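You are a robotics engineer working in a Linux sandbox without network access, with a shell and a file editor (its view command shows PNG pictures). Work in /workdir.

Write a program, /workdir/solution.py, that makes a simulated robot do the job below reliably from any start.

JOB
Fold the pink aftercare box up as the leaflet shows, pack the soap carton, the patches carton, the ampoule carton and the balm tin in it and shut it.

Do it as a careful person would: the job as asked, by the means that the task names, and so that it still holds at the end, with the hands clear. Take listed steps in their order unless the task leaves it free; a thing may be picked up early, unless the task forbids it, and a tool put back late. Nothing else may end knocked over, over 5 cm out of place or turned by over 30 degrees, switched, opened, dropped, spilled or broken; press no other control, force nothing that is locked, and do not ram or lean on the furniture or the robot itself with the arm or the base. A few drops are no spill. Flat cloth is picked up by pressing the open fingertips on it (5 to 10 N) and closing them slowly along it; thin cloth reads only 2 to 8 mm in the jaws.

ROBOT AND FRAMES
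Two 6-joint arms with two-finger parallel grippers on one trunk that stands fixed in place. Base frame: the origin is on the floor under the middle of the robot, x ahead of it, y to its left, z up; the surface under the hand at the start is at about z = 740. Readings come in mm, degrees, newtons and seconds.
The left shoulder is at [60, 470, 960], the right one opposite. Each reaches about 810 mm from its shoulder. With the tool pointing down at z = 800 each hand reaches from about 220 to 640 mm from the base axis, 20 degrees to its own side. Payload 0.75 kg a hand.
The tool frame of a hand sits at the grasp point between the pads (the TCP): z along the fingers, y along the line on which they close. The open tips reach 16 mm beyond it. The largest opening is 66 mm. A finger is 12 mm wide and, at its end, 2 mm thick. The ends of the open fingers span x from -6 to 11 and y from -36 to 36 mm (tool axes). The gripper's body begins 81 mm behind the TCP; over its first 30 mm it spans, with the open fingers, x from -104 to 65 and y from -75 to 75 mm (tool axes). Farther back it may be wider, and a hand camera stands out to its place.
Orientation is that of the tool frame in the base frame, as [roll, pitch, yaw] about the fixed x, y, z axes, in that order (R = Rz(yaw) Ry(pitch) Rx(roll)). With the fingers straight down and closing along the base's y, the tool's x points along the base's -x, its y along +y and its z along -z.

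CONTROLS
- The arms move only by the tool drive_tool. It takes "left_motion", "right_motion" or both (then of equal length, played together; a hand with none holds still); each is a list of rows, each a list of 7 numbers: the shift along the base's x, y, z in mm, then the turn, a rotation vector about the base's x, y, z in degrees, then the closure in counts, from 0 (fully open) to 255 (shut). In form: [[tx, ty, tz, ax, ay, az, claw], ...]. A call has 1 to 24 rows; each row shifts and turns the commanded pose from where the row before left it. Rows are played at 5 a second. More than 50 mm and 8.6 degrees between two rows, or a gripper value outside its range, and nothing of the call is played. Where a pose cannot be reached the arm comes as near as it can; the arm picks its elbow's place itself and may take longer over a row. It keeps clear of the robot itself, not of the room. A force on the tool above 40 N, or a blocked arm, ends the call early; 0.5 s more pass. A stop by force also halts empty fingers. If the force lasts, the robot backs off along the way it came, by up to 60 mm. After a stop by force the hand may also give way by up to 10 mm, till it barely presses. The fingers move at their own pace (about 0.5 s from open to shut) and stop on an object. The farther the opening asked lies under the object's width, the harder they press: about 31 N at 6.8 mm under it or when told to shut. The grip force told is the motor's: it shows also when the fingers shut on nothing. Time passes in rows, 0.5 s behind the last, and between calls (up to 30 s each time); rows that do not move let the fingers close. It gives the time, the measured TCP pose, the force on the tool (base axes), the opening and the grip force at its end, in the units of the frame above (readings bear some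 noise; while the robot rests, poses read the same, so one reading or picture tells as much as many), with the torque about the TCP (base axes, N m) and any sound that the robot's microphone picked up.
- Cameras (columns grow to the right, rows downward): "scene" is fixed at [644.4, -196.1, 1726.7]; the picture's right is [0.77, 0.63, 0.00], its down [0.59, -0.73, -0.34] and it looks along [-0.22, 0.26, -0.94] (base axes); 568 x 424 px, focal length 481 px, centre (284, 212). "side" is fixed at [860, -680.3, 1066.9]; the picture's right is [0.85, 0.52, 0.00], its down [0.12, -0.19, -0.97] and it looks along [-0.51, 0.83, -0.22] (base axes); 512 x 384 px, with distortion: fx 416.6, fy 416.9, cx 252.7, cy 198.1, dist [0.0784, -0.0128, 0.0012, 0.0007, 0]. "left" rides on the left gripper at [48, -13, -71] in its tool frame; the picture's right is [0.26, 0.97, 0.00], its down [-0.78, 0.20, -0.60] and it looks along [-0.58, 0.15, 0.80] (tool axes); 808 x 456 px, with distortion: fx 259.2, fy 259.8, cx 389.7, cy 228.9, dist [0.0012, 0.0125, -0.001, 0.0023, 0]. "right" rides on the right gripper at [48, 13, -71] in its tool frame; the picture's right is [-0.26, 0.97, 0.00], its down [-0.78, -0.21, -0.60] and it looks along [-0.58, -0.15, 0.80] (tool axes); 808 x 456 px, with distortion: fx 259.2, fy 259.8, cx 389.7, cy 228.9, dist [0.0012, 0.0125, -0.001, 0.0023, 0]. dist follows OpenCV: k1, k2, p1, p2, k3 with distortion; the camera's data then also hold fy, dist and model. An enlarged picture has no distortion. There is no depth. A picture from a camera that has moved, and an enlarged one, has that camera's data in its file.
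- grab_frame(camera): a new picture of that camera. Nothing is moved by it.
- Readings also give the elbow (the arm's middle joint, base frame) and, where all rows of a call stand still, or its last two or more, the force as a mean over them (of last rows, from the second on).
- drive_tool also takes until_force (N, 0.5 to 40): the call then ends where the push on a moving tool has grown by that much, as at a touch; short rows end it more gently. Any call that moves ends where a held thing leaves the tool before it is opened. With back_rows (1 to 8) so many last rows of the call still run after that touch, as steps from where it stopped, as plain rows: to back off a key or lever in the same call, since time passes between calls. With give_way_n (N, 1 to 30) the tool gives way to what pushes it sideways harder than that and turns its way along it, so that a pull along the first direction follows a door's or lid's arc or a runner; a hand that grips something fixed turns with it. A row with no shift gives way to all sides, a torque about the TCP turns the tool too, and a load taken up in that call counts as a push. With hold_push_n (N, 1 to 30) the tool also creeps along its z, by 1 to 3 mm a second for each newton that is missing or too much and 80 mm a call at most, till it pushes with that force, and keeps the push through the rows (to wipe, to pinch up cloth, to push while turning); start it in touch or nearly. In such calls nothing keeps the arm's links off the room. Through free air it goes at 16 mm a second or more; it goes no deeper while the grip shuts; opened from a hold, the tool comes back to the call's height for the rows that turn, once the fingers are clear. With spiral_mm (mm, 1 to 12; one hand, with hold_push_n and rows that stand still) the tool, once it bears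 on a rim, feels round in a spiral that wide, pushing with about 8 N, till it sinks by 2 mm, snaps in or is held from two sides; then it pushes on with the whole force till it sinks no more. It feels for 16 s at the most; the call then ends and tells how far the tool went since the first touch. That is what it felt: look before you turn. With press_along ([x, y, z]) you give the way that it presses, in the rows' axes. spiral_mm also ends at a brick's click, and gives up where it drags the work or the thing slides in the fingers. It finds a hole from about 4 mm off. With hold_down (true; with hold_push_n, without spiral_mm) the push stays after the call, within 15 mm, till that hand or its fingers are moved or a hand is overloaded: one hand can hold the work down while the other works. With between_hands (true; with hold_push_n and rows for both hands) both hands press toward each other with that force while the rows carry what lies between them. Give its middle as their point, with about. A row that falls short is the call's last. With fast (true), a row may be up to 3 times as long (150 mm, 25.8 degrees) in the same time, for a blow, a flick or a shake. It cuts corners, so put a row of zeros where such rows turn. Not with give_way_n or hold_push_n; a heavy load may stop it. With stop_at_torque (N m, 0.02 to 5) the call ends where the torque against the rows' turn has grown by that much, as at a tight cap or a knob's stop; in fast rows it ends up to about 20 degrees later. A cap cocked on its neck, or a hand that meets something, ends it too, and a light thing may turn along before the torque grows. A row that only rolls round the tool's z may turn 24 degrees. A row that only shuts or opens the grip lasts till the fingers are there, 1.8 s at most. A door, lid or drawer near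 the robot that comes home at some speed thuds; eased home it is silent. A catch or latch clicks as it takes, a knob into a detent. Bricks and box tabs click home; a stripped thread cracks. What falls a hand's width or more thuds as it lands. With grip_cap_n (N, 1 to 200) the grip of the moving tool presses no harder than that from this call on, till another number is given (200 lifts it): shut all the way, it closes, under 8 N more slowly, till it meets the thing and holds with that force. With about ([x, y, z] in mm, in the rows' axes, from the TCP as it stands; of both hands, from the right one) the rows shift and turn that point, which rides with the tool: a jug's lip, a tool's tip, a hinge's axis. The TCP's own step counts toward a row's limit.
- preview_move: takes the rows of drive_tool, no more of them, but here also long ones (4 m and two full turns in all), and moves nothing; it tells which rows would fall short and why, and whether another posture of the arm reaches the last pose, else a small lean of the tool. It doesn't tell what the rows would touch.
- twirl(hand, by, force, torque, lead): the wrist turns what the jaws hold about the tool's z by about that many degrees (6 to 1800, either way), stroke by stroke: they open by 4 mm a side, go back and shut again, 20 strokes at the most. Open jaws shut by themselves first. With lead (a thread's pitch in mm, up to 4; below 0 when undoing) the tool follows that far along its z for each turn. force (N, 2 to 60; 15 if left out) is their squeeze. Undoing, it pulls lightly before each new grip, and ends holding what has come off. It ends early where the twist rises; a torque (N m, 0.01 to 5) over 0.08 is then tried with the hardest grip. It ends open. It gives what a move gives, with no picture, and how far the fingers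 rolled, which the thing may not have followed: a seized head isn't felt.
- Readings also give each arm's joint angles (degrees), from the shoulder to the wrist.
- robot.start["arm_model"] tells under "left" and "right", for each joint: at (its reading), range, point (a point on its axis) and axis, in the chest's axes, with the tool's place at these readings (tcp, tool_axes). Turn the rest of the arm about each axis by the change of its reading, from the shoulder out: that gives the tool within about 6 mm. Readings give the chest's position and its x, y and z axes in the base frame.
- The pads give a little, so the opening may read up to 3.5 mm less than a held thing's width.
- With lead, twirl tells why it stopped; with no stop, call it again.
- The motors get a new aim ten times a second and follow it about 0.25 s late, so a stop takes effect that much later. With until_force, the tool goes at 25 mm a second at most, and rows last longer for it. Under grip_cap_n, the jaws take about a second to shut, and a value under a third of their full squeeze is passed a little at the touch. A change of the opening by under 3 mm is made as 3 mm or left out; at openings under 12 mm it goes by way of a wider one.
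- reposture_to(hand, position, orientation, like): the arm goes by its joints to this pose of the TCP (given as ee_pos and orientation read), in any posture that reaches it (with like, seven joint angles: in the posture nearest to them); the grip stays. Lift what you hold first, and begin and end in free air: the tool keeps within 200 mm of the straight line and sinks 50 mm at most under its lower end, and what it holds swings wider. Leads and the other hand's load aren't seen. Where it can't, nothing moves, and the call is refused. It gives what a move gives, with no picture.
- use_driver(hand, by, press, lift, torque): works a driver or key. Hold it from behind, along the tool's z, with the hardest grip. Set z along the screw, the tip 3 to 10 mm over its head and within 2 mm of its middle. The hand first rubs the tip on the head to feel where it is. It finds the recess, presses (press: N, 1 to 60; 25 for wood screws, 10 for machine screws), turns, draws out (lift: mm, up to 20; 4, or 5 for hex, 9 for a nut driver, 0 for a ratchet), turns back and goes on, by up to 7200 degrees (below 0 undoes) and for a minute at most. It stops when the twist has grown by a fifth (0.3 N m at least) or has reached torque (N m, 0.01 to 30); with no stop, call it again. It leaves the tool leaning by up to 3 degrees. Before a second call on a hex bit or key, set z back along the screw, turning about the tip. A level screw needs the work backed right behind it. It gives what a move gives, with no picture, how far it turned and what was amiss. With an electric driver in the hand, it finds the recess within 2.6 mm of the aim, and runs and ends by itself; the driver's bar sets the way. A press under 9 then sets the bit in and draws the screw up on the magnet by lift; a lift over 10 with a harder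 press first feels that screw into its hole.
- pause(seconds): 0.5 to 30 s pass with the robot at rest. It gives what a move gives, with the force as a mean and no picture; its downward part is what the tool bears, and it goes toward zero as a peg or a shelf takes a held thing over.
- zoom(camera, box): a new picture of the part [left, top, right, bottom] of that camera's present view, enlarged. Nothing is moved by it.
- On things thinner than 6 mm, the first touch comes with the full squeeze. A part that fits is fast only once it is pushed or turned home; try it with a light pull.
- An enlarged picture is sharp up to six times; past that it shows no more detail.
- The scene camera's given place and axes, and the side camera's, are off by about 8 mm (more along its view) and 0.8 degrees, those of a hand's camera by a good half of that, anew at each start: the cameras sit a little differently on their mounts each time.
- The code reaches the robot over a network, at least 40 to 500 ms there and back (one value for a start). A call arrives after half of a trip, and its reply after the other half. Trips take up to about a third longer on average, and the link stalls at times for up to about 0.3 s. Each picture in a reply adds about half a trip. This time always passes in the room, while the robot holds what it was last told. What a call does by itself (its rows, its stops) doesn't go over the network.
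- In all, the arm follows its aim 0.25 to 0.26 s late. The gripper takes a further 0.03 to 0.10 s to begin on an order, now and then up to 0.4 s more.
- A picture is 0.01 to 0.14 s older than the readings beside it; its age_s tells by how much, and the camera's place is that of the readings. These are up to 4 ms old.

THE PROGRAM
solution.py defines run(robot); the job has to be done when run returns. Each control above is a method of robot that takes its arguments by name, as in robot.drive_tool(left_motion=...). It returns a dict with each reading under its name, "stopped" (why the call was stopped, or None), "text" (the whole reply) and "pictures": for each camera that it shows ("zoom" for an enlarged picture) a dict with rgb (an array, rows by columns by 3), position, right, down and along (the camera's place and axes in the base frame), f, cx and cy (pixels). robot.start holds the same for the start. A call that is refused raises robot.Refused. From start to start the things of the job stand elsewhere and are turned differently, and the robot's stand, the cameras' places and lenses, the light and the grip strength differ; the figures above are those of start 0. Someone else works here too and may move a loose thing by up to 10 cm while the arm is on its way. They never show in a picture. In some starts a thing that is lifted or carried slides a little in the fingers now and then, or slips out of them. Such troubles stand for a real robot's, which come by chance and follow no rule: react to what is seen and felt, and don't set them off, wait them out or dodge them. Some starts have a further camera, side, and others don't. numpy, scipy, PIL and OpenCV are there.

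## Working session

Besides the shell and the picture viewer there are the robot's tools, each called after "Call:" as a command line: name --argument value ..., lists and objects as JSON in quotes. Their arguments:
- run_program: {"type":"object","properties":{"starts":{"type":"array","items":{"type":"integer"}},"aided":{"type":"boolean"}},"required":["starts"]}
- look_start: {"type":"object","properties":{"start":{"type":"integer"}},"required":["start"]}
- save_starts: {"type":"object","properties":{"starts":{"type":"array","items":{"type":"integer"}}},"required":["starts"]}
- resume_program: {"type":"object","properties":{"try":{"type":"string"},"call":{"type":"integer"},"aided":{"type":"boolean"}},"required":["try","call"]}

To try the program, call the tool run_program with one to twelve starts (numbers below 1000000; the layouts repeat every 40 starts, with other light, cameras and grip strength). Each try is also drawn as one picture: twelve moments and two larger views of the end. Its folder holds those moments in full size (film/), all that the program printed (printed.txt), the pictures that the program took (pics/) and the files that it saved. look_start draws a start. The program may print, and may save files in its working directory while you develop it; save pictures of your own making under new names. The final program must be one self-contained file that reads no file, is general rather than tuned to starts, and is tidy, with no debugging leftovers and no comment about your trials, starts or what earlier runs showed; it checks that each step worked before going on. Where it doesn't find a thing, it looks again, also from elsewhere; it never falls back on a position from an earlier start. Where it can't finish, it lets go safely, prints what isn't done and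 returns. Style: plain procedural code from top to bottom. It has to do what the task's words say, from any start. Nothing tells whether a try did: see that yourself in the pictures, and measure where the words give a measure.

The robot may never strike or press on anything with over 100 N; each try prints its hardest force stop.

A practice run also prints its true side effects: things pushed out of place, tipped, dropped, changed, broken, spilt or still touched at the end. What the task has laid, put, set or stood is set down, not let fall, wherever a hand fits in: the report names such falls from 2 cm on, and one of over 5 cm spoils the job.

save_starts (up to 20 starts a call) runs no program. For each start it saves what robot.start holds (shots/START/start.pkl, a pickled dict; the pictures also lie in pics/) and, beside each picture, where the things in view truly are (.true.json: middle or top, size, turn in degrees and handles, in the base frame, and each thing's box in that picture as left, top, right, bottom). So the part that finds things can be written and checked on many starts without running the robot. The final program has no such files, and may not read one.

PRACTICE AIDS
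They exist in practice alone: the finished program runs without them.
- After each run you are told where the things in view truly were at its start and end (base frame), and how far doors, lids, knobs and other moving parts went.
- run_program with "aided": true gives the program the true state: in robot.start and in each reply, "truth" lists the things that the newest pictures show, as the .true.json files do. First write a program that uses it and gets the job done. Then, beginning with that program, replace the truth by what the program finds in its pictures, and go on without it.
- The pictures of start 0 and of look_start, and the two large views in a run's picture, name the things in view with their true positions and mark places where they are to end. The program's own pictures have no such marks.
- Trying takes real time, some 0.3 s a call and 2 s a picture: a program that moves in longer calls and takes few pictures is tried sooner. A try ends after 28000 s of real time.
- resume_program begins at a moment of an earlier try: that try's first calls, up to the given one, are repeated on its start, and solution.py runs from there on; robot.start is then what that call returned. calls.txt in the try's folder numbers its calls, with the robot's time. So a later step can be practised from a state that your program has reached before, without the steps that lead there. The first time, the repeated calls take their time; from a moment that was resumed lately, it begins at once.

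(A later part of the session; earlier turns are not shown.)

```bash
cd /workdir && ls && wc -l prog/*.py && cat prog/e_flat.py
```

```text
exp
keep
log.txt
pics
prog
runs
shots
solution.py
src
src_exp
start0
tools
   271 prog/a_geometry.py
   209 prog/b_vision.py
   295 prog/c_motion.py
   216 prog/d_looking.py
   250 prog/e_flat.py
   267 prog/f_front.py
   132 prog/g_back.py
   159 prog/h_items.py
   240 prog/i_pack.py
   127 prog/j_shut.py
    71 prog/z_run.py
  2237 total


# ---------------------------------------------------------------- sliding the blank

def in_base(frame, point):
    return frame[1] + frame[0] @ point


def drag_forces(spots, goal, press):
    """The sideways force at each spot that overcomes the friction under the two pressed panels."""
    now = state['box']
    corners = np.array([(x, y, 0) for x in (-85, 85) for y in (-66, 66, 118, 240)], float)
    way = np.array([in_base(goal, corner) - in_base(now, corner) for corner in corners]) @ now[0]
    friction = 0.1 * press * way / (np.linalg.norm(way, axis=1)[:, None] + 1)
    lever = (spots['left'] - spots['right']) * (1, 1, 0)
    torque = np.cross(corners - (spots['left'] + spots['right']) / 2, friction).sum(0)[2]
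    couple = torque * np.cross(UP, lever) / (lever @ lever)
    return {'left': friction.sum(0) / 2 + couple, 'right': friction.sum(0) / 2 - couple}


def slide_blank(goal, press=13):
    """Both hands press on flat panels and drag the blank toward this frame."""
    now = state['box']
    near = [np.array(spot) for spot in ((40, -95, CARD), (40, -30, CARD), (55, 25, CARD))]
    if state['angles']['right front ear'] > 20:
        near = [np.array(spot) for spot in ((20, -10, CARD), (35, 30, CARD))]
    clear = [spot for spot in near if in_base(now, spot)[0] > 285 and in_base(goal, spot)[0] > 285]
    spots = {'left': np.array((-30, 200, CARD)), 'right': (clear or near[::-1])[0]}
    forces = drag_forces(spots, goal, press)

    def at(hand, frame, up=0, push=(0, 0, 0)):
        return reaching_pose(hand, in_base(frame, spots[hand]) + UP * up, push=frame[0] @ push)

    for hand in HANDS:
        rise(hand, 90)
    approach('left', lambda: at('left', state['box'], 130)._replace(width=OPEN))
    if box_shift(now) > 20:
        return
    now = state['box']
    travel('right', at('right', now, 90))
    go(**{hand: [at(hand, now, 80), at(hand, now, 12)] for hand in HANDS})
    go(25, **{hand: [at(hand, now), at(hand, now, push=-press * UP)] for hand in HANDS})
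    start, end = (np.r_[frame[1][:2], yaw_of(frame[0])] for frame in (now, goal))
    frames = [flat_frame(*place) for place in np.linspace(start, end, int(box_shift(goal) / 6) + 3)]
    play({hand: [command for frame in frames[:1] * 2 + frames + frames[-1:] * 2
                 for command in commands_for(hand, [at(hand, frame, push=forces[hand] - press * UP)], 200, rows=1)]
          for hand in HANDS})
    state['box'] = goal
    go(**{hand: [at(hand, goal, push=-4 * UP), at(hand, goal), at(hand, goal, 90)] for hand in HANDS})


def arrange(x, y, yaw, leeway=12):
    """Slides the blank till it lies about here."""
    goal = flat_frame(x, y, yaw)
    if box_shift(goal) < leeway:
        return
    for _ in range(6):
        slide_blank(goal)
        approach('left', lambda: reaching_pose('left', in_base(state['box'], (-30, 200, 130)), OPEN))
        if box_shift(goal) < min(leeway, 10):
            return park('right')
    raise Trouble('the blank does not slide into place')


# ---------------------------------------------------------------- folding a panel that lies flat

# How the left hand takes each panel: the point on its crease, the panel's length, which way the
# tool's x runs along the crease, the hand's lean along the crease, and how hard it presses.
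PINCHES = {'left side': ((-86.5, 35), 49.7, -1, 0, 26), 'right side': ((86.5, 0), 49.7, 1, 9, 26),
           'inner wall': ((0, -124.5), 48.5, -1, 0, 24), 'flap': ((0, 240.7), 43.2, 1, 0, 24),
           'right wing': ((82.2, 194), 41.8, 1, 11, 26), 'left wing': ((-82.2, 194), 41.8, 1, 0, 22)}


def pinch_lean(name):
    """The lean keeps the wrist off its singularity, but a leaning tip slips off an edge that lies flat."""
    return PINCHES[name][3] * (fold_of(name) > 4.5)


def pinch_axes(name):
    """The way out from the crease, the hand's axes when upright, and which finger is the inner one."""
    outward = np.array([*PANELS[name][2], 0.0])
    R = tool_axes(-UP, PINCHES[name][2] * np.cross(UP, outward))
    return outward, R @ turned((0, 1, 0), pinch_lean(name)), -int(np.sign(R[:, 1] @ outward))


def pinch_pose(name, inset, tilt, width, press=0, up=0, squeeze=0):
    """The inner fingertip stands this far inside the crease; the tilt about it raises the outer one."""
    outward, R, inner = pinch_axes(name)
    R = turned(CREASE_AXIS[name], tilt) @ R
    tip = np.array([*PINCHES[name][0], CARD + up]) - inset * outward
    return pose(tip, R[:, 2], R[:, 0], width, inner, -press * UP, squeeze)


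def pinch_width(angle, tilt, inset, length):
    """The opening at which the outer finger just touches the panel."""
    edge = np.array([length * cosd(angle) + 1.2 * sind(angle) + inset, length * sind(angle) - 1.2 * cosd(angle) - 1.3])
    height = edge @ (-sind(tilt), cosd(tilt))
    width = edge @ (cosd(tilt), sind(tilt)) - 0.105 * height
    if height > 0:
        width = max(width, (inset * sind(angle) + 1.2 + 1.3 * cosd(angle)) / sind(angle - tilt))
    return width


def level_tilt(name, inset, width):
    """Feels the tilt at which the inner tip stands on the card and the outer one on the table."""
    inner = pinch_axes(name)[2]
    go(left=[pinch_pose(name, inset - out, 3, width, up=up) for up, out in ((70, 9), (40, 9), (8, 0))])
    go(20, left=[pinch_pose(name, inset, 3, width, press) for press in (0, 13)])
    on_card = tip_now('left', inner)[2]
    lag = tip_now('left', -inner)[2] - on_card - width * sind(3)
    go(20, left=[pinch_pose(name, inset, -2.3, width, 13), pinch_pose(name, inset, -7, width, 13, up=5.3)])
    on_table = tip_now('left', -inner)[2]
    lag += on_table - tip_now('left', inner)[2] + width * sind(7)
    return np.degrees((on_table - on_card - lag / 2) / width) - 0.5


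def tip_inset(name):
    """How far inside the crease the inner tip stands."""
    outward, _, inner = pinch_axes(name)
    return (PINCHES[name][0] - tip_now('left', inner)[:2]) @ outward[:2]


def end_pinch(name, inset, tilt):
    """Opens the hand while the inner tip still presses and pulls back from the crease, and takes it up."""
    aim = arms['left']['aim']
    go(40, left=[aim._replace(load=aim.load / 2), pinch_pose(name, inset, tilt, OPEN, 8),
                 pinch_pose(name, inset, tilt, OPEN, up=8), pinch_pose(name, inset, 5, OPEN, up=8)])
    go(left=pinch_pose(name, inset, 3, OPEN, up=80))
    resync('left')


def edge_squeeze(inset):
    """Where there is room, the jaws stop before the inner tip can slide into the crease and wedge there."""
    return 11 if inset > 14 else SHUT


def shut_on_edge(name, inset):
    """Holds the blank down with one tip, and shuts the other on the flat panel's cut edge. Returns the opening."""
    _, length, _, _, press = PINCHES[name]
    width = min(65, length + inset + 7)
    tilt = level_tilt(name, inset, width) + 0.4
    go(20, left=pinch_pose(name, inset, tilt, width, press))
    go(100, cap=13, left=[pinch_pose(name, inset, tilt + more, length + inset, press, squeeze=edge_squeeze(inset))
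                         for more in (0, 0, *np.linspace(0, 3.5, 7))])
    return reading('left', 'gripper_width')


def catch_edge(name, inset):
    """Lifts a flat panel by its cut edge, so far that its crease breaks."""
    span, squeeze = PINCHES[name][1] + inset, edge_squeeze(inset)
    beyond = shut_on_edge(name, inset) - span
    # the tip has to stand on the narrow wall top, or else the wrong one of its two creases breaks
    if name == 'inner wall' and beyond > 3.5:
        end_pinch(name, inset, 5)
        inset -= beyond - 1
        shut_on_edge(name, inset)
    path, tilt, rest = [pinch_pose(name, inset, 22, span - 1, PINCHES[name][4], squeeze=squeeze)], 22, 9.0
    if pinch_lean(name) == PINCHES[name][3]:
        path, tilt, rest = path + [pinch_pose(name, inset, 48, span - 5, 19, squeeze=squeeze)], 48, 26.0
    go(left=path)
    if reading('left', 'gripper_width') > span - 20:
        wait(4)
    caught = reading('left', 'gripper_width') > span - 20
    if not caught:
        go(left=pinch_pose(name, inset, tilt, path[-1].width, up=5, squeeze=SHUT))
    end_pinch(name, inset, tilt)
    state['angles'].update(creases_for(name, rest if caught else 4.0))


def stroke_plan(angle, goal, inset, length):
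    """Panel angle, hand tilt and opening along a stroke that keeps the outer finger under the panel."""
    height = length * sind(angle - 2) - inset * sind(2)
    top = min(44, np.degrees(np.arcsin(min(1, 0.65 * length / inset))))
    touch = inset * sind(top)
    plan = []
    for now in np.linspace(angle, goal, int(max(0, goal - angle) / 9) + 2):
        least = max(min(height, 22), height - 0.6 * (now - angle))
        tilt = max([2] + [tilt for tilt in np.arange(2, top, 0.5)
                          if length * sind(now - tilt) - inset * sind(tilt) >= least or now - tilt > 90])
        if now > 90 + top:
            tilt = min(tilt, 1 + np.degrees(np.arctan2(touch * sind(now) - 1.2 * cosd(now) - 1.3,
                                                       inset + touch * cosd(now) + 1.2 * sind(now))))
        plan.append((now, tilt, pinch_width(now, tilt, inset, length)))
    return plan


def bend_panel(name, inset, goal):
    """Holds the blank down with one tip, and bends the raised panel on by tilting and shutting the hand."""
    _, length, _, _, press = PINCHES[name]
    outward, angle = pinch_axes(name)[0], fold_of(name)
    go(80, left=[pinch_pose(name, inset, 4, OPEN, up=up) for up in (70, 8)])
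    aim = inset + 0.8 * off_aim('left') @ state['box'][0] @ outward
    go(25, left=[pinch_pose(name, aim, 4, OPEN, up=4), pinch_pose(name, aim, 4, OPEN), pinch_pose(name, aim, 2, OPEN, press)])
    inset = felt = tip_inset(name)
    width = min(65, pinch_width(angle, 2, inset, length))
    if angle < 50:
        go(35, cap=8, left=[pinch_pose(name, inset, 2, width, press, squeeze=8)] * 4)
        extra = reading('left', 'gripper_width') - width
        felt += extra if extra > -5.5 and angle < 40 else 0
    plan = stroke_plan(angle + 8 * (angle >= 40), goal, felt, length)
    while len(plan) > 1:
        part = [step for step in plan[1:] if step[2] > plan[0][2] - 9] or plan[1:2]
        squeeze = 5 if part[0][0] - part[0][1] < 52 else 1
        go(60, cap=8 if part[0][0] < 105 else 11,
           left=[pinch_pose(name, inset, tilt, width, press, squeeze=squeeze) for _, tilt, width in part])
        plan = plan[len(part):]
        reached, tilt, width = plan[0]
        if reading('left', 'gripper_width') > width + 4:
            go(60, left=pinch_pose(name, inset, tilt, reading('left', 'gripper_width'), press, squeeze=squeeze))
            break
    wait(5)
    end_pinch(name, inset, tilt)
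    state['angles'].update(creases_for(name, max(angle, 0.6 * (reached - 3))))


def look_at_panel(name):
    """Takes the left hand over a panel, to where it shows against the table, and tells whether the box was in place."""
    before = state['box']
    approach('left', lambda: pinch_pose(name, 75, 3, OPEN, up=90), around(name, max(40, 80 - fold_of(name))))
    return box_shift(before) < 12


def fold_flat(name, rest, place, inset=7):
    """Folds a panel up from the table till it stays at about this angle; place() puts the box right."""
    length = PINCHES[name][1]
    goal, leeway = rest / 0.6 + 3, 4
    for _ in range(12):
        place()
        in_place = look_at_panel(name)
        angle = fold_of(name)
        if angle > rest - leeway:
            return
        if not in_place:
            continue
        if angle < 15:
            catch_edge(name, inset)
        else:
            deep = min(0.72 * length if goal < 145 else length + 4, 58 - length * cosd(angle))
            reach = 75 + 99.4 * deep / length
            bend_panel(name, deep, min(goal, reach))
            leeway += 2.5 * (reach >= goal)
    raise Trouble(f'the {name} does not stay up')


def fold_left_side():
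    fold_flat('left side', 85, lambda: arrange(382, 175, -32, 14))


def fold_right_side():
    fold_flat('right side', 85, lambda: arrange(362, 168, -32, 16))
```

```bash
cd /workdir && cat prog/c_motion.py && diff -r prog keep/prog095
```

```text
# ---------------------------------------------------------------- moving

# p and R: the tool in the base frame; width: the gap between the tips; load: the force and torque
# that it is to exert; squeeze: how far under that width the jaws are told to shut
Pose = namedtuple('Pose', 'p R width load squeeze')

BASE = (np.eye(3), np.zeros(3))
OPEN = 66.0
SHUT = 66.0   # as a squeeze: all the way
TIP = np.array([4.0, 0.0, 16.0])   # the middle of the shut tips, in the tool's axes
SHOULDER = {'left': np.array([60, 470, 960.0]), 'right': np.array([60, -470, 960.0])}

# The joints are soft, so each command leads its aim by what the joint will fall short.
SAG = np.radians([0, 0.15, 0.1, 0.6, 0.55, 0])              # per N m of the arm's own weight
YIELD = np.radians([0.72, 0.22, 0.27, 1.5, 0.62, 5])        # per N m of load
FRICTION = np.radians([0.24, 0.24, 0.24, 0.2, 0.2, 0.42])   # against the way it moves
GEAR_FRICTION = np.radians([0, 0.072, 0.09, 0, 0, 0])       # likewise, per N m that the motor gives

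# The looks refine one estimate: each joint's lasting offset from its reading (degrees), a nudge
# on top of it that holds only near the present posture, and the box's x, y and yaw.
OFFSETS = {'left': slice(0, 6), 'right': slice(6, 12)}
NUDGES = {'left': slice(12, 18), 'right': slice(18, 24)}
PLACE = slice(24, 27)
OFFSET_SPREAD = (1, 0.5, 0.5, 2, 1.5, 2)
NUDGE_SPREAD = (0.15, 0.2, 0.3, 0.25, 0.3, 0.3)


def note_halt(hand):
    """After a halt the hand is held about where it is, and later rows count from there."""
    arm, q = arms[hand], read_joints(hand)
    arm.update(sent=chain(arm['model'], q - SAG * gravity_torque(arm['model'], q))[:2], adrift=True)


def note(reply):
    """Keeps the newest readings, counts the clicks that were heard, and notices when a held item is gone."""
    state['readings'] = reply
    state['clicks'] += sum(line.count('click') for line in reply['text'].splitlines() if line.startswith('heard'))
    if reply['stopped']:
        for hand in HANDS:
            note_halt(hand)
    name = arms['right']['holds']
    if name and reading('right', 'gripper_width') < 8:
        arms['right']['holds'] = None
        for hand in HANDS:
            take_stock(hand)
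        state['items'][name] = state['items'][name][0], np.array([*read_pose('right')[0][:2], TABLE])
        raise Slip(f'the {name} has slipped out of the fingers')


def reading(hand, name):
    return state['readings'][f'{hand}_{name}']


def read_pose(hand):
    R = Rotation.from_euler('xyz', reading(hand, 'orientation'), degrees=True).as_matrix()
    return np.array(reading(hand, 'ee_pos')), R


def read_joints(hand):
    q = np.radians(reading(hand, 'joint angles'))[JOINTS]
    return solve_joints(arms[hand]['model'], *read_pose(hand), q)[0]


def joint_error(hand):
    """By how much the joints truly stand off their readings."""
    return np.radians(state['estimate'][OFFSETS[hand]] + state['estimate'][NUDGES[hand]])


def true_joints(hand):
    return read_joints(hand) + joint_error(hand)


def forget(part, spread):
    """Makes this part of the estimate as uncertain as the spread says."""
    covariance = state['covariance']
    covariance[part], covariance[:, part] = 0, 0
    covariance[part, part] = np.diag(np.square(spread))


def tip_offset(width, finger):
    """A fingertip in the tool's axes: finger is 1 or -1, along the tool's y, or 0 for the middle."""
    return TIP + (0, finger * width / 2, 0)


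def pose(tip, z, x, width=0.0, finger=0, push=(0, 0, 0), squeeze=0.0, frame=None):
    """The pose that puts a fingertip at this place, fingers along z, and pushes there with that force.

    Places and directions are in the box frame, unless another is given.
    """
    R_frame, t_frame = frame or state['box']
    R, force = R_frame @ tool_axes(z, x), R_frame @ push
    offset = R @ tip_offset(width, finger)
    return Pose(t_frame + R_frame @ tip - offset, R, width, np.r_[force, np.cross(offset, force)] / 1000, squeeze)


def reaching_pose(hand, tip, width=0.0, push=(0, 0, 0), least=0):
    """The pose that puts the tips at this point of the base frame, leaning as far as the reach demands."""
    outward = (tip - SHOULDER[hand]) * (1, 1, 0)
    tilt = max(least, np.degrees(np.arcsin(np.clip((np.linalg.norm(outward) - 560) / 221, 0, 0.7))))
    z = sind(tilt) * unit(outward) - cosd(tilt) * UP
    return pose(tip + UP * 5 * sind(tilt), z, -outward, width, push=push, frame=BASE)


def tip_now(hand, finger=0):
    """Where a fingertip is, in the box frame."""
    p, R = chain(arms[hand]['model'], true_joints(hand))[:2]
    tip = p + R @ tip_offset(reading(hand, 'gripper_width'), finger)
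    return (tip - state['box'][1]) @ state['box'][0]


def commands_for(hand, path, speed, rows=None):
    """The poses and claw counts to command, five a second, so that the hand follows this path."""
    arm, commands = arms[hand], []
    for end in path:
        start = arm['aim']
        turn = rotation_vector(end.R @ start.R.T)
        # the joints do not all lag alike, so a hand that presses hard has to turn slowly
        spin = 35 if np.linalg.norm(end.load[:3]) < 0.0075 else 15
        seconds = max(np.linalg.norm(end.p - start.p) / speed, np.degrees(np.linalg.norm(turn)) / spin,
                      abs(end.width - start.width) / min(120, 0.7 * speed),
                      100 * np.linalg.norm(end.load[:3] - start.load[:3]))
        count = rows or max(1, int(np.ceil(5 * seconds - 0.001)))
        for share in np.arange(1, count + 1) / count:
            q, miss = solve_joints(arm['model'], start.p + share * (end.p - start.p),
                                   rotation(share * turn) @ start.R, arm['q'])
            if miss > 1:
                raise Trouble(f'the {hand} hand cannot reach a pose')
            torque = chain(arm['model'], q)[2].T @ (start.load + share * (end.load - start.load))
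            loaded, weight = q - joint_error(hand) + YIELD * torque, gravity_torque(arm['model'], q)
            arm['way'] = np.clip(arm['way'] + np.degrees(loaded - arm['loaded']) / 0.15, -1, 1)
            arm['q'], arm['loaded'] = q, loaded
            arm['command'] = loaded - SAG * weight + (FRICTION + GEAR_FRICTION * np.abs(torque - weight)) * arm['way']
            asked = 0 if arm['holds'] else start.width + share * (end.width - start.width) - end.squeeze
            commands.append((*chain(arm['model'], arm['command'])[:2], round(255 * np.clip(1 - asked / OPEN, 0, 1))))
        arm['aim'] = end
    return commands


def take_stock(hand):
    """Lets the next move begin where the hand has got to."""
    arm = arms[hand]
    arm['q'] = arm['loaded'] = true_joints(hand)
    arm['aim'] = Pose(*chain(arm['model'], arm['q'])[:2], reading(hand, 'gripper_width'), np.zeros(6), 0)


def rows_for(hand, poses):
    """The rows of steps through these poses, and where each of them ends."""
    p, R = arms[hand]['sent']
    rows, ends = [], []
    for p_next, R_next, claw in poses:
        step = np.r_[p_next - p, np.degrees(rotation_vector(R_next @ R.T))]
        step /= max(1, np.linalg.norm(step[:3]) / 49, np.linalg.norm(step[3:]) / 8.5)
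        p, R = p + step[:3], rotation(np.radians(step[3:])) @ R
        rows.append([*step.tolist(), int(claw)])
        ends.append((p, R))
    return rows, ends


def play(commands, **options):
    """Sends the commanded poses to the robot. A row that falls short ends a call; after a near miss the rest follow."""
    first, count, missed = 0, max(len(poses) for poses in commands.values()), 0
    while first < count:
        motions, ends, played = {}, {}, min(24, count - first)
        for hand, poses in commands.items():
            part = [poses[min(i, len(poses) - 1)] for i in range(first, first + played)]
            motions[f'{hand}_motion'], ends[hand] = rows_for(hand, part)
            arms[hand]['last'] = part[-1]
        reply = state['robot'].drive_tool(**motions, **options)
        for hand, row, miss in re.findall(r'(left|right) hand out of reach.*?row (\d+).*?short by (\d+)', reply['text']):
            arms[hand]['adrift'] = True
            played, missed = min(played, int(row)), missed + max(2, int(miss))
        for hand in commands:
            arms[hand]['sent'] = ends[hand][played - 1]
        note(reply)
        if missed > 12:
            for hand in commands:
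                note_halt(hand)
            raise Trouble('a hand is hindered by the robot itself')
        if reply['stopped']:
            if 'left the tool' not in reply['stopped']:
                raise Trouble(reply['stopped'])
            played = max(0, int(re.search(r'row (\d+)', reply['stopped']).group(1)) - 1)
            for hand in set(HANDS) - set(commands):
                play({hand: [arms[hand]['last']]})
            if arms['right']['holds']:
                wait(1)
        first += played


def go(speed=120, cap=None, **paths):
    """Moves one hand or both through poses, at that many mm a second, with the grip capped."""
    options = {'grip_cap_n': cap} if cap else {}
    play({hand: commands_for(hand, path if isinstance(path, list) else [path], speed)
          for hand, path in paths.items()}, **options)


def off_aim(hand):
    return chain(arms[hand]['model'], true_joints(hand))[0] - arms[hand]['aim'].p


def bear_down(hand, path, speed, most, patience):
    """Follows the path pose by pose, pushes the harder the more the hand has stayed behind, and waits for it.

    Returns whether the hand got to the end.
    """
    extra = np.zeros(3)
    for target in path:
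        for _ in range(patience):
            go(speed, **{hand: [target._replace(load=target.load + np.r_[extra / 1000, 0, 0, 0])] * 3})
            off = off_aim(hand)
            extra = np.clip(extra - off * (0.15, 0.15, 0.4), (-4, -4, -most), (4, 4, 0))
            if off[2] < 3.5:
                break
        else:
            return False
    return True


def wait(seconds):
    note(state['robot'].pause(seconds=seconds))


def set_command(hand, p, R):
    """Gives the arm an absolute pose, from which later rows count. For free air only."""
    angles = Rotation.from_matrix(R).as_euler('xyz', degrees=True)
    note(state['robot'].reposture_to(hand=hand, position=p.tolist(), orientation=angles.tolist(),
                                     like=reading(hand, 'joint angles')))
    arms[hand].update(sent=(p, R), adrift=False)


def resync(hand):
    """After a stop the robot counts its rows from a pose that is known only roughly."""
    if arms[hand]['adrift']:
        with suppress(state['robot'].Refused):
            set_command(hand, *arms[hand]['sent'])


def posture(hand, target):
    """The joint angles for this pose with the forearm and the wrist rolled least, and their miss."""
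    side = 1 if hand == 'left' else -1
    tries = [solve_joints(arms[hand]['model'], target.p, target.R, [0.7 * side, 0.5, 1.6, forearm, 1.0, wrist])
             for forearm in (0, -1.2, 1.2) for wrist in (-2, 0, 2)]
    return min(tries, key=lambda found: 100 * found[1] + np.abs(found[0]) @ (0, 0, 0, 1, 0, 0.3) + 5 * (found[0][4] < 0))


def within_reach(hand, target):
    """Whether the arm gets there easily, with the hand clear of the robot's stand."""
    q, miss = posture(hand, target)
    return miss < 1 and q[1] < 1.13 and q[2] > 0.45 and 0.25 < q[4] < 2.1 and target.p[0] > 205


def travel(hand, target):
    """Goes through free air in an arch, and by the joints, which keeps clear of the wrist's singularity."""
    resync(hand)
    arm = arms[hand]
    start, (end, miss) = arm['q'], posture(hand, target)
    if miss > 1:
        raise Trouble(f'the {hand} hand cannot reach a pose')
    shares = np.linspace(0, 1, int(np.abs(end - start).max() / 0.1) + 3)[1:]
    arch = np.array([0, -min(0.09, 0.3 * np.abs(end - start)[:3].max()), 0, 0, 0, 0])
    state['estimate'][NUDGES[hand]] = 0
    forget(NUDGES[hand], NUDGE_SPREAD)
    path = [chain(arm['model'], start + share * (end - start) + np.sin(np.pi * share) * arch) for share in shares]
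    go(200, **{hand: [Pose(p, R, target.width, np.zeros(6), target.squeeze) for p, R, _, _ in path]})


def rise(hand, height):
    """Lifts the tips straight up to this height over the table, if they are lower."""
    aim = arms[hand]['aim']
    lowest = min((aim.p + aim.R @ tip_offset(aim.width, finger))[2] for finger in (1, -1))
    if lowest < TABLE + height:
        go(**{hand: aim._replace(p=aim.p + UP * (TABLE + height - lowest), load=np.zeros(6))})
    resync(hand)


def park(hand):
    side = 1 if hand == 'left' else -1
    travel(hand, Pose(np.array([330, 280 * side, 1000.0]), tool_axes(-UP, (-1, 0, 0)), OPEN, np.zeros(6), 0))


def start_up(robot):
    state.update(robot=robot, readings=robot.start, clicks=0, estimate=np.zeros(27), covariance=np.zeros((27, 27)),
                 angles=dict.fromkeys(NAMES[1:], 0.0), guesses=(), items={})
    arms.update({hand: dict(model=arm_model(robot.start, hand), way=np.zeros(6), holds=None) for hand in HANDS})
    for hand, arm in arms.items():
        side = 1 if hand == 'left' else -1
        forget(OFFSETS[hand], OFFSET_SPREAD)
        p, R = np.array([330, 280 * side, 1000.0]), tool_axes(-UP, (-1, 0, 0))
        set_command(hand, p, R)
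        arm['q'] = arm['loaded'] = read_joints(hand)
        arm.update(aim=Pose(p, R, OPEN, np.zeros(6), 0), last=(p, R, 0))
        arm['mount'] = (orthonormal([(0.256 * side, 0.9667, 0), (-0.7757, 0.2053 * side, -0.5968),
                                     (-0.5769, 0.1527 * side, 0.8024)]), np.array([48, -12.4 * side, -71.0]))
diff -r prog/d_looking.py keep/prog095/d_looking.py
212,214d211
<         # the first joint's offset stays open: it shows only in how well the two hands agree
<         forget(slice(OFFSETS[hand].start + 1, OFFSETS[hand].stop), np.zeros(5))
<     for hand in HANDS:
```

```bash
cd /workdir && cat prog/d_looking.py && cat tools/dry.py && cat tools/build.py
```

```text
# ---------------------------------------------------------------- looking with the hands

# The finger on the tool's +y side, with y counted from half the opening: three straight stretches
# of its outline as the hand's camera sees it (both ends, and the way out), and its bulk.
FINGER_OUTLINE = [((9.2, 2.5, 14), (13.2, 11.1, -6), (1, 0.3, 0.3)),
                  ((6.9, -0.5, 16), (1.1, -0.5, 16), (0, -1, 0.3)),
                  ((-1.9, -0.2, 13), (-16.7, 3.8, -29), (-0.5, -1, 0))]
FINGER_BULK = np.array([(8.8, -0.5, 16), (-0.8, -0.5, 16), (8.8, 1.6, 16), (18, 22, -30), (-17, 4, -30),
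                        (-23, 5.5, -47), (-23, 26, -47), (24, 26, -47)])


def hand_view(hand):
    """A new picture from this hand's camera, with the fingers and what they hold taken out of it."""
    picture = state['robot'].grab_frame(camera=hand)['pictures'][hand]
    p, R = chain(arms[hand]['model'], true_joints(hand))[:2]
    R_mount, t_mount = arms[hand]['mount']
    view = make_view(picture, R @ R_mount, p + R @ t_mount)
    half = reading(hand, 'gripper_width') / 2
    bulks = [(FINGER_BULK + (0, half, 0)) * (1, finger, 1) for finger in (1, -1)]
    if arms[hand]['holds']:
        bulks.append(np.array([TIP + (x, y, z) for x in (-40, 40) for y in (-half - 3, half + 3) for z in (-15, 10)]))
    mask = np.zeros(view['open'].shape, np.uint8)
    for points in bulks:
        pixels = to_pixels(view, (points - t_mount) @ R_mount)[0]
        cv2.fillConvexPoly(mask, cv2.convexHull(np.round(pixels).astype(np.int32)), 1)
    hide(view, mask)
    view['clear'] = 1.0 - cv2.dilate(mask, np.ones((5, 5), np.uint8))
    return view


def fit_mount(hand):
    """Finds how the camera sits on the hand from the outline of the open fingers. Returns whether they showed well."""
    wait(0.5)
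    view = hand_view(hand)
    points, along, outward = [], [], []
    for finger in (1, -1):
        for a, b, out in FINGER_OUTLINE:
            line = (np.linspace(a, b, 11) + (0, OPEN / 2, 0)) * (1, finger, 1)
            points += list(line)
            along += [unit(line[1] - line[0])] * len(line)
            outward += [np.multiply(out, (1, finger, 1))] * len(line)
    points, along, outward = np.array(points), np.array(along), np.array(outward)
    R0, t0 = arms[hand]['mount']
    normals = edge_normals(view, (points - t0) @ R0, along @ R0, outward @ R0)[2]
    shifts = np.mgrid[-16:17:2, -16:17:2, -16:17:2].reshape(3, -1).T
    pixels = to_pixels(view, (points - t0 - shifts[:, None]) @ R0)[0]
    light = np.log(view['light'] + 20)
    contrast = np.clip(sample(light, pixels + 4 * normals) - sample(light, pixels - 4 * normals), -1, 0.8)
    change = np.r_[shifts[contrast.sum(1).argmax()], np.zeros(3)]
    stiffness = 1 / np.array([5, 5, 5, 0.3, 0.3, 0.3]) ** 2
    for reach in (7, 4, 3, 3):
        R, t = rotation(np.radians(change[3:])) @ R0, t0 + change[:3]
        pixels, _, normals = edge_normals(view, (points - t) @ R, along @ R, outward @ R)
        offset, rise = find_steps(-view['light'], np.ones_like(light), pixels, normals, reach)
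        gradient = normal_gradient(view, (points - t) @ R, normals) @ R.T
        J = -np.c_[gradient, np.radians(np.cross(points - t, gradient))]
        step, _, miss = robust_step(J, offset, 1.0 * (rise > 25), reach, stiffness, change)
        change += step
    if np.mean((rise > 25) & (np.abs(miss) < 1)) < 0.8:
        return False
    arms[hand]['mount'] = rotation(np.radians(change[3:])) @ R0, t0 + change[:3]
    return True


def facing_pose(hand, target, distance, forward, sideways, roll):
    """The pose whose camera has this point in the clear, at that distance.

    The fingers lean away from the shoulder and to the left by these angles, and are rolled about their line.
    """
    outward = unit((target - SHOULDER[hand]) * (1, 1, 0))
    z = np.array([outward, np.cross(UP, outward), UP]).T @ lean(forward, sideways)
    R = tool_axes(z, turned(UP, roll) @ -outward)
    eye = target - distance * R @ unit((-0.28, 0, 1))
    return Pose(eye - R @ (48, 0, -71), R, OPEN, np.zeros(6), 0)


def box_is_held():
    return reading('right', 'grip_force') > 4 and reading('right', 'gripper_width') > 4 and not arms['right']['holds']


def weigh_in(hand, fit, still):
    """Refines the estimate by one sighting of the box, which must lie flat on the table.

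    still says that the box has not been touched since the last look. Returns whether the sighting made sense.
    """
    R, t = fit['box']
    if not still:
        forget(PLACE, (30, 30, 15))
    box = state['box'] if still else flat_frame(t[0], t[1], yaw_of(R))
    p, _, J, _ = chain(arms[hand]['model'], true_joints(hand))
    H = np.zeros((6, 27))
    H[:, OFFSETS[hand]] = H[:, NUDGES[hand]] = np.vstack([np.radians(J[:3] + np.cross(J[3:].T, t - p).T), J[3:]])
    H[[0, 1, 5], PLACE] = -np.eye(3)
    miss = np.r_[t - box[1], np.degrees(rotation_vector(R @ box[0].T))]
    axes = np.kron(np.eye(2), R)
    # a box that is held by its front wall may rock by some degrees about that wall's ridge
    rocking = box_is_held() * axes @ (0, 2.9, 3.3, 3, 0, 0)
    noise = 0.25 * axes @ fit['covariance'] @ axes.T + np.outer(rocking, rocking) + np.diag([0.1] * 3 + [0.005] * 3)
    trust = np.linalg.inv(H @ state['covariance'] @ H.T + noise)
    if miss @ trust @ miss > 60:
        return still and weigh_in(hand, fit, False)
    gain = state['covariance'] @ H.T @ trust
    state['estimate'][PLACE] = *box[1][:2], yaw_of(box[0])
    state['estimate'] -= gain @ miss
    state['covariance'] -= gain @ H @ state['covariance']
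    state['box'] = flat_frame(*state['estimate'][PLACE])
    return True


def creases_for(name, angle, share=0.1):
    """The creases' angles when a panel has been folded till it stays at this angle.

    The inner wall hangs on two creases, which share the angle. A side that is folded far bends its ears back.
    """
    if name == 'inner wall':
        return {'wall top': share * angle, name: (1 - share) * angle}
    if name.endswith('side'):
        return {name: angle} | {name.replace('side', f'{end} ear'): min(0, 1.3 * (77 - angle)) for end in ('front', 'back')}
    return {name: angle}


def fold_of(name):
    return state['angles'][name] + state['angles']['wall top'] * (name == 'inner wall')


def around(name, span):
    """Guesses at how far a panel is folded, this much to either side of what was last known."""
    angle = fold_of(name)
    return [creases_for(name, guess, share) for guess in np.arange(max(min(0, angle), angle - span), angle + span + 1, 10)
            for share in ((0.1, 0.8) if name == 'inner wall' else (1,))]


def see_box(view, guesses, shift, turn, sway):
    """Searches the view for the box, and fits it from each guess at its doubtful creases."""
    angles = state['angles']
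    doubtful = [name for name in angles if any(name in guess for guess in guesses)]
    box = search_box(view, state['box'], angles, shift, turn, doubtful) if shift else state['box']
    spreads = {name: 2.0 if abs(angles[name]) > 3 else 0.7 for name in angles} | dict.fromkeys(doubtful, 6.0)
    fits = [fit_box(view, box, angles | guess, spreads, sway) for guess in [{}, *guesses]]
    return max(fits, key=lambda fit: fit['score'])


def look(hand, guesses=(), still=False):
    """Finds the box and the doubtful creases with this hand's camera. Returns whether it did."""
    state['guesses'] = guesses or state['guesses']
    wait(0.5)
    view = hand_view(hand)
    sway = (5.0, 3.0) if box_is_held() else (3.0, 1.0) if state['calibrated'] else (12.0, 4.0)
    fits = []
    for shift, turn, enough in ((12, 5, 0.88), (0, 0, 0.7), (125, 45, 0.7)):
        fits.append(see_box(view, guesses, shift, turn, sway))
        for fit in sorted(fits, key=lambda fit: -fit['score']):
            if fit['found'] >= 30 and fit['share'] > enough and fit['sure'] < 5 and weigh_in(hand, fit, still):
                state['angles'] = fit['angles']
                return True
    return False


# distance, forward lean, sideways lean and roll for looks from afar
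FAR_VIEWS = {'left': [(340, 0, 0, -20), (260, 0, 30, -70), (340, 20, -30, -70), (280, 0, 15, 20), (300, 20, -30, -35)],
             'right': [(260, 20, 0, 35), (340, 35, 30, 35), (300, 30, -15, 0), (260, 35, 15, -20)]}


def far_views(hand):
    """Takes the hand to each of its views from afar that it can reach."""
    for view in FAR_VIEWS[hand]:
        target = state['box'][1] + state['box'][0] @ ((0, 30, 0) if hand == 'left' else (20, -20, 0))
        target = facing_pose(hand, target + 70 * UP * (state['angles']['back wall'] > 15), *view)
        if within_reach(hand, target):
            travel(hand, target)
            yield


def find_box(hand, guesses=()):
    """Looks for the box from afar, from one place after another."""
    rise(hand, 150)
    if not any(look(hand, guesses) for _ in far_views(hand)):
        raise Trouble('the box is not to be seen')


def box_shift(frame):
    """How far the box lies from this frame, in mm; a degree of turn counts as 2 mm."""
    return max(np.linalg.norm(state['box'][1] - frame[1]), 2 * abs(yaw_of(frame[0].T @ state['box'][0])))


def approach(hand, hover, guesses=(), still=False):
    """Takes the hand to hover(), a pose over the box, and looks, till the box lies where it was thought."""
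    for _ in range(4):
        before = state['box']
        travel(hand, hover())
        if not look(hand, guesses, still):
            break
        if box_shift(before) < 20:
            return
    raise Trouble('the box is not to be seen from near')


def calibrate():
    """Finds the blank, how each camera sits on its hand, and the offsets of the joints."""
    state.update(box=flat_frame(340, 125, -45), calibrated=False)
    for hand in HANDS:
        if not any(fit_mount(hand) for _ in far_views(hand)):
            raise Trouble(f'the {hand} camera does not make out its fingers')
        seen = 0
        for _ in far_views(hand):
            seen += look(hand, still=seen > 0 or hand == 'right')
        park(hand)
        if seen < 2:
            raise Trouble(f'the {hand} camera does not find the blank')
        # the first joint's offset stays open: it shows only in how well the two hands agree
        forget(slice(OFFSETS[hand].start + 1, OFFSETS[hand].stop), np.zeros(5))
    for hand in HANDS:
        forget(OFFSETS[hand], np.zeros(6))
    state['calibrated'] = True
# dry run of the program: reach, wrist pitch, clearances. usage: dry.py [x y yaw] [noise]
import sys,glob,os,pickle,numpy as np
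from scipy.spatial.distance import cdist
os.chdir('/tmp')
for f_ in sorted(glob.glob('/workdir/prog/[a-z]_*.py')): exec(open(f_).read())
exec(open('/workdir/tools/body.py').read())
A_=[float(a) for a in sys.argv[1:]]; START=A_[:3] or (338,89,-21); NOISE=A_[3] if len(A_)>3 else 0; rng=np.random.default_rng(int(A_[4]) if len(A_)>4 else 0)
cur={}; worst={}; LIM=dict(pitch=12,elbow=26,table=12,plat=15,lim=8,hands=22,body=8,fly=10); where=['']
def box_points():
    fr=panel_frames(state['angles']); return np.vstack([placed(fr,EDGE_PANEL,EDGE_PLACE),placed(fr,FACE_PANEL,FACE_PLACE)])@state['box'][0].T+state['box'][1]
def check(h,q,w,flying):
    p,R,J,P=chain(arms[h]['model'],q); b=BODY[h]@R.T+p; f=finger_points(w)@R.T+p; arm=np.linspace(P[2],P[4],12); a=np.vstack([b,f]); cur[h]=(a,arm); rg=arms[h]['model']['range']
    m={'pitch':abs(np.degrees(q[4])),'elbow':np.degrees(q[2]),'table':b[:,2].min()-740,'plat':np.hypot(np.maximum(a[:,0]-190,0),np.maximum(a[:,2]-833,0)).min(),'lim':np.degrees(np.minimum(q-rg[:,0],rg[:,1]-q).min())}; jl=np.minimum(q-rg[:,0],rg[:,1]-q).argmin()
    if 'box' in state:
        B=box_points()[::2]; m['body']=cdist(b[::2],B).min()
        if flying: m['fly']=cdist(f,B).min()
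    o=cur.get('left' if h=='right' else 'right')
    if o: m['hands']=min(cdist(a[::2],o[0][::2]).min(),cdist(a,o[1]).min()-30,cdist(arm,o[0]).min()-30,cdist(arm,o[1]).min()-60)
    for k,v in m.items():
        if v<LIM[k]: key=(where[0],h[0],k+str(jl)*(k=='lim')); worst[key]=min(worst.get(key,1e9),round(v))
_cf=commands_for
def commands_for(hand,path,speed,rows=None):
    names=[]; f=sys._getframe(1)
    while f and f.f_code.co_name!='<module>': names.append(f.f_code.co_name); f=f.f_back
    where[0]='<'.join([n for n in names if n[0]!='<' and n not in('go','attempt')][:3]); q=arms[hand]['q']; w=arms[hand]['aim'].width
    out=_cf(hand,path,speed,rows); M=arms[hand]['model']
    for p,R,c in out[::-1][::2][::-1]:
        q=solve_joints(M,p,R,q)[0]; check(hand,q,max(66*(1-c/255),path[-1].width if path[-1].squeeze else 0),'travel' in names)
    return out
FRICTION*=0; CALLS=[0]
if os.environ.get("CMD"): LIM.update(hands=32,plat=20,body=-1,table=-99,fly=-1,lim=3)
else: SAG*=0; YIELD*=0
class Fake:
    start=pickle.load(open('/workdir/shots/5/start.pkl','rb')); Refused=KeyError
    def drive_tool(s,**k): CALLS[0]+=1; return {**s.start,'stopped':None,'text':''}
    reposture_to=pause=drive_tool
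def read_joints(hand): return arms[hand]['q'] if 'q' in arms[hand] else posture(hand,Pose(*arms[hand]['sent'],0,0,0))[0]
_reading=reading
def reading(hand,name): return arms[hand].get('aim',Pose(0,0,66,0,0)).width if name=='gripper_width' else 10 if name=='grip_force' else _reading(hand,name)
PIC=dict(rgb=np.full((456,808,3),200,np.uint8),f=259.2,fy=259.8,cx=389.7,cy=228.9,dist=[0,0,0,0,0]); Fake.grab_frame=lambda s,camera:{'pictures':{camera:PIC}}
def fit_mount(hand): return True
def find_steps(image,valid,pixels,normals,reach): return np.zeros(len(pixels)),np.full(len(pixels),.5)
def true_joints(hand): return arms[hand]['q']
LOOKS=os.environ.get('LOOKS')
def look(hand,doubt=(),still=False):
    CALLS[0]+=2; doubt={k:1 for g in doubt for k in g}
    if 'seen' not in state: state.update(seen=1,box=flat_frame(*START))
    if LOOKS and state['calibrated']:
        v=hand_view(hand); o=cur.get('left' if hand=='right' else 'right')
        if o:
            px,ins=to_pixels(v,(o[0]-v['t'])@v['R']); m=np.zeros(v['open'].shape,np.uint8)
            for p,d in zip(px[ins],np.linalg.norm(o[0]-v['t'],axis=1)[ins]): cv2.circle(m,(int(p[0]),int(p[1])),int(259*9/d)+1,1,-1)
            hide(v,m)
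        A=state['angles']; fit=fit_box(v,state['box'],A,{n:2.0 if abs(A[n])>3 else 0.7 for n in A}|dict.fromkeys(doubt or {},6.0),(3.,1.)); f=sys._getframe(1)
        while f.f_code.co_name in('approach','<genexpr>','<lambda>','look'): f=f.f_back
        sp=np.sqrt(np.diag(fit['covariance'])) if fit['found'] else np.zeros(6)
        print('   look',f.f_code.co_name,hand[0],fit['found'],sp.round(1).tolist(),' '.join(f"{n}:{fit['spread'][n]:.1f}" for n in doubt or {}))
    return True
if os.path.exists('/workdir/tools/dry_extra.py'): exec(open('/workdir/tools/dry_extra.py').read())
start_up(Fake())
for name,step in STEPS:
    try: step()
    except Trouble as e: print('TROUBLE',name,where[0],e); break
    if worst: print(name,CALLS[0],' | '.join(f'{k[0]} {k[1]} {k[2]}={v}' for k,v in worst.items()))
    worst.clear()
print('calls',CALLS[0])
# usage: build.py [final] [last=N] [from=runs/X/st_K.pkl] [nowatch] [extra.py ...] -> solution.py
import sys,glob,zlib,base64,pickle
src=''.join(open(f).read() for f in sorted(glob.glob('/workdir/prog/[a-z]_*.py'))); A=sys.argv[1:]
if 'final' not in A:
    src+='\n'+open('/workdir/tools/dbg.py').read()
    for a in A:
        if a.startswith('last='): src+='LAST=%s\n'%a[5:]
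        elif a=='nowatch': src+='WATCH=False\n'
        elif a.startswith('from='): b=open(a[5:],'rb').read(); s=pickle.loads(b); src+='BLOB[%r]=%r\n'%(tuple(s[5]['left_ee_pos']+s[5]['right_ee_pos']),base64.b64encode(zlib.compress(b))); print(a,'resume at call',s[1])
        else: src+=open(a).read()
open('/workdir/solution.py','w').write(src)
exec(compile(src,'solution.py','exec'),{})
```

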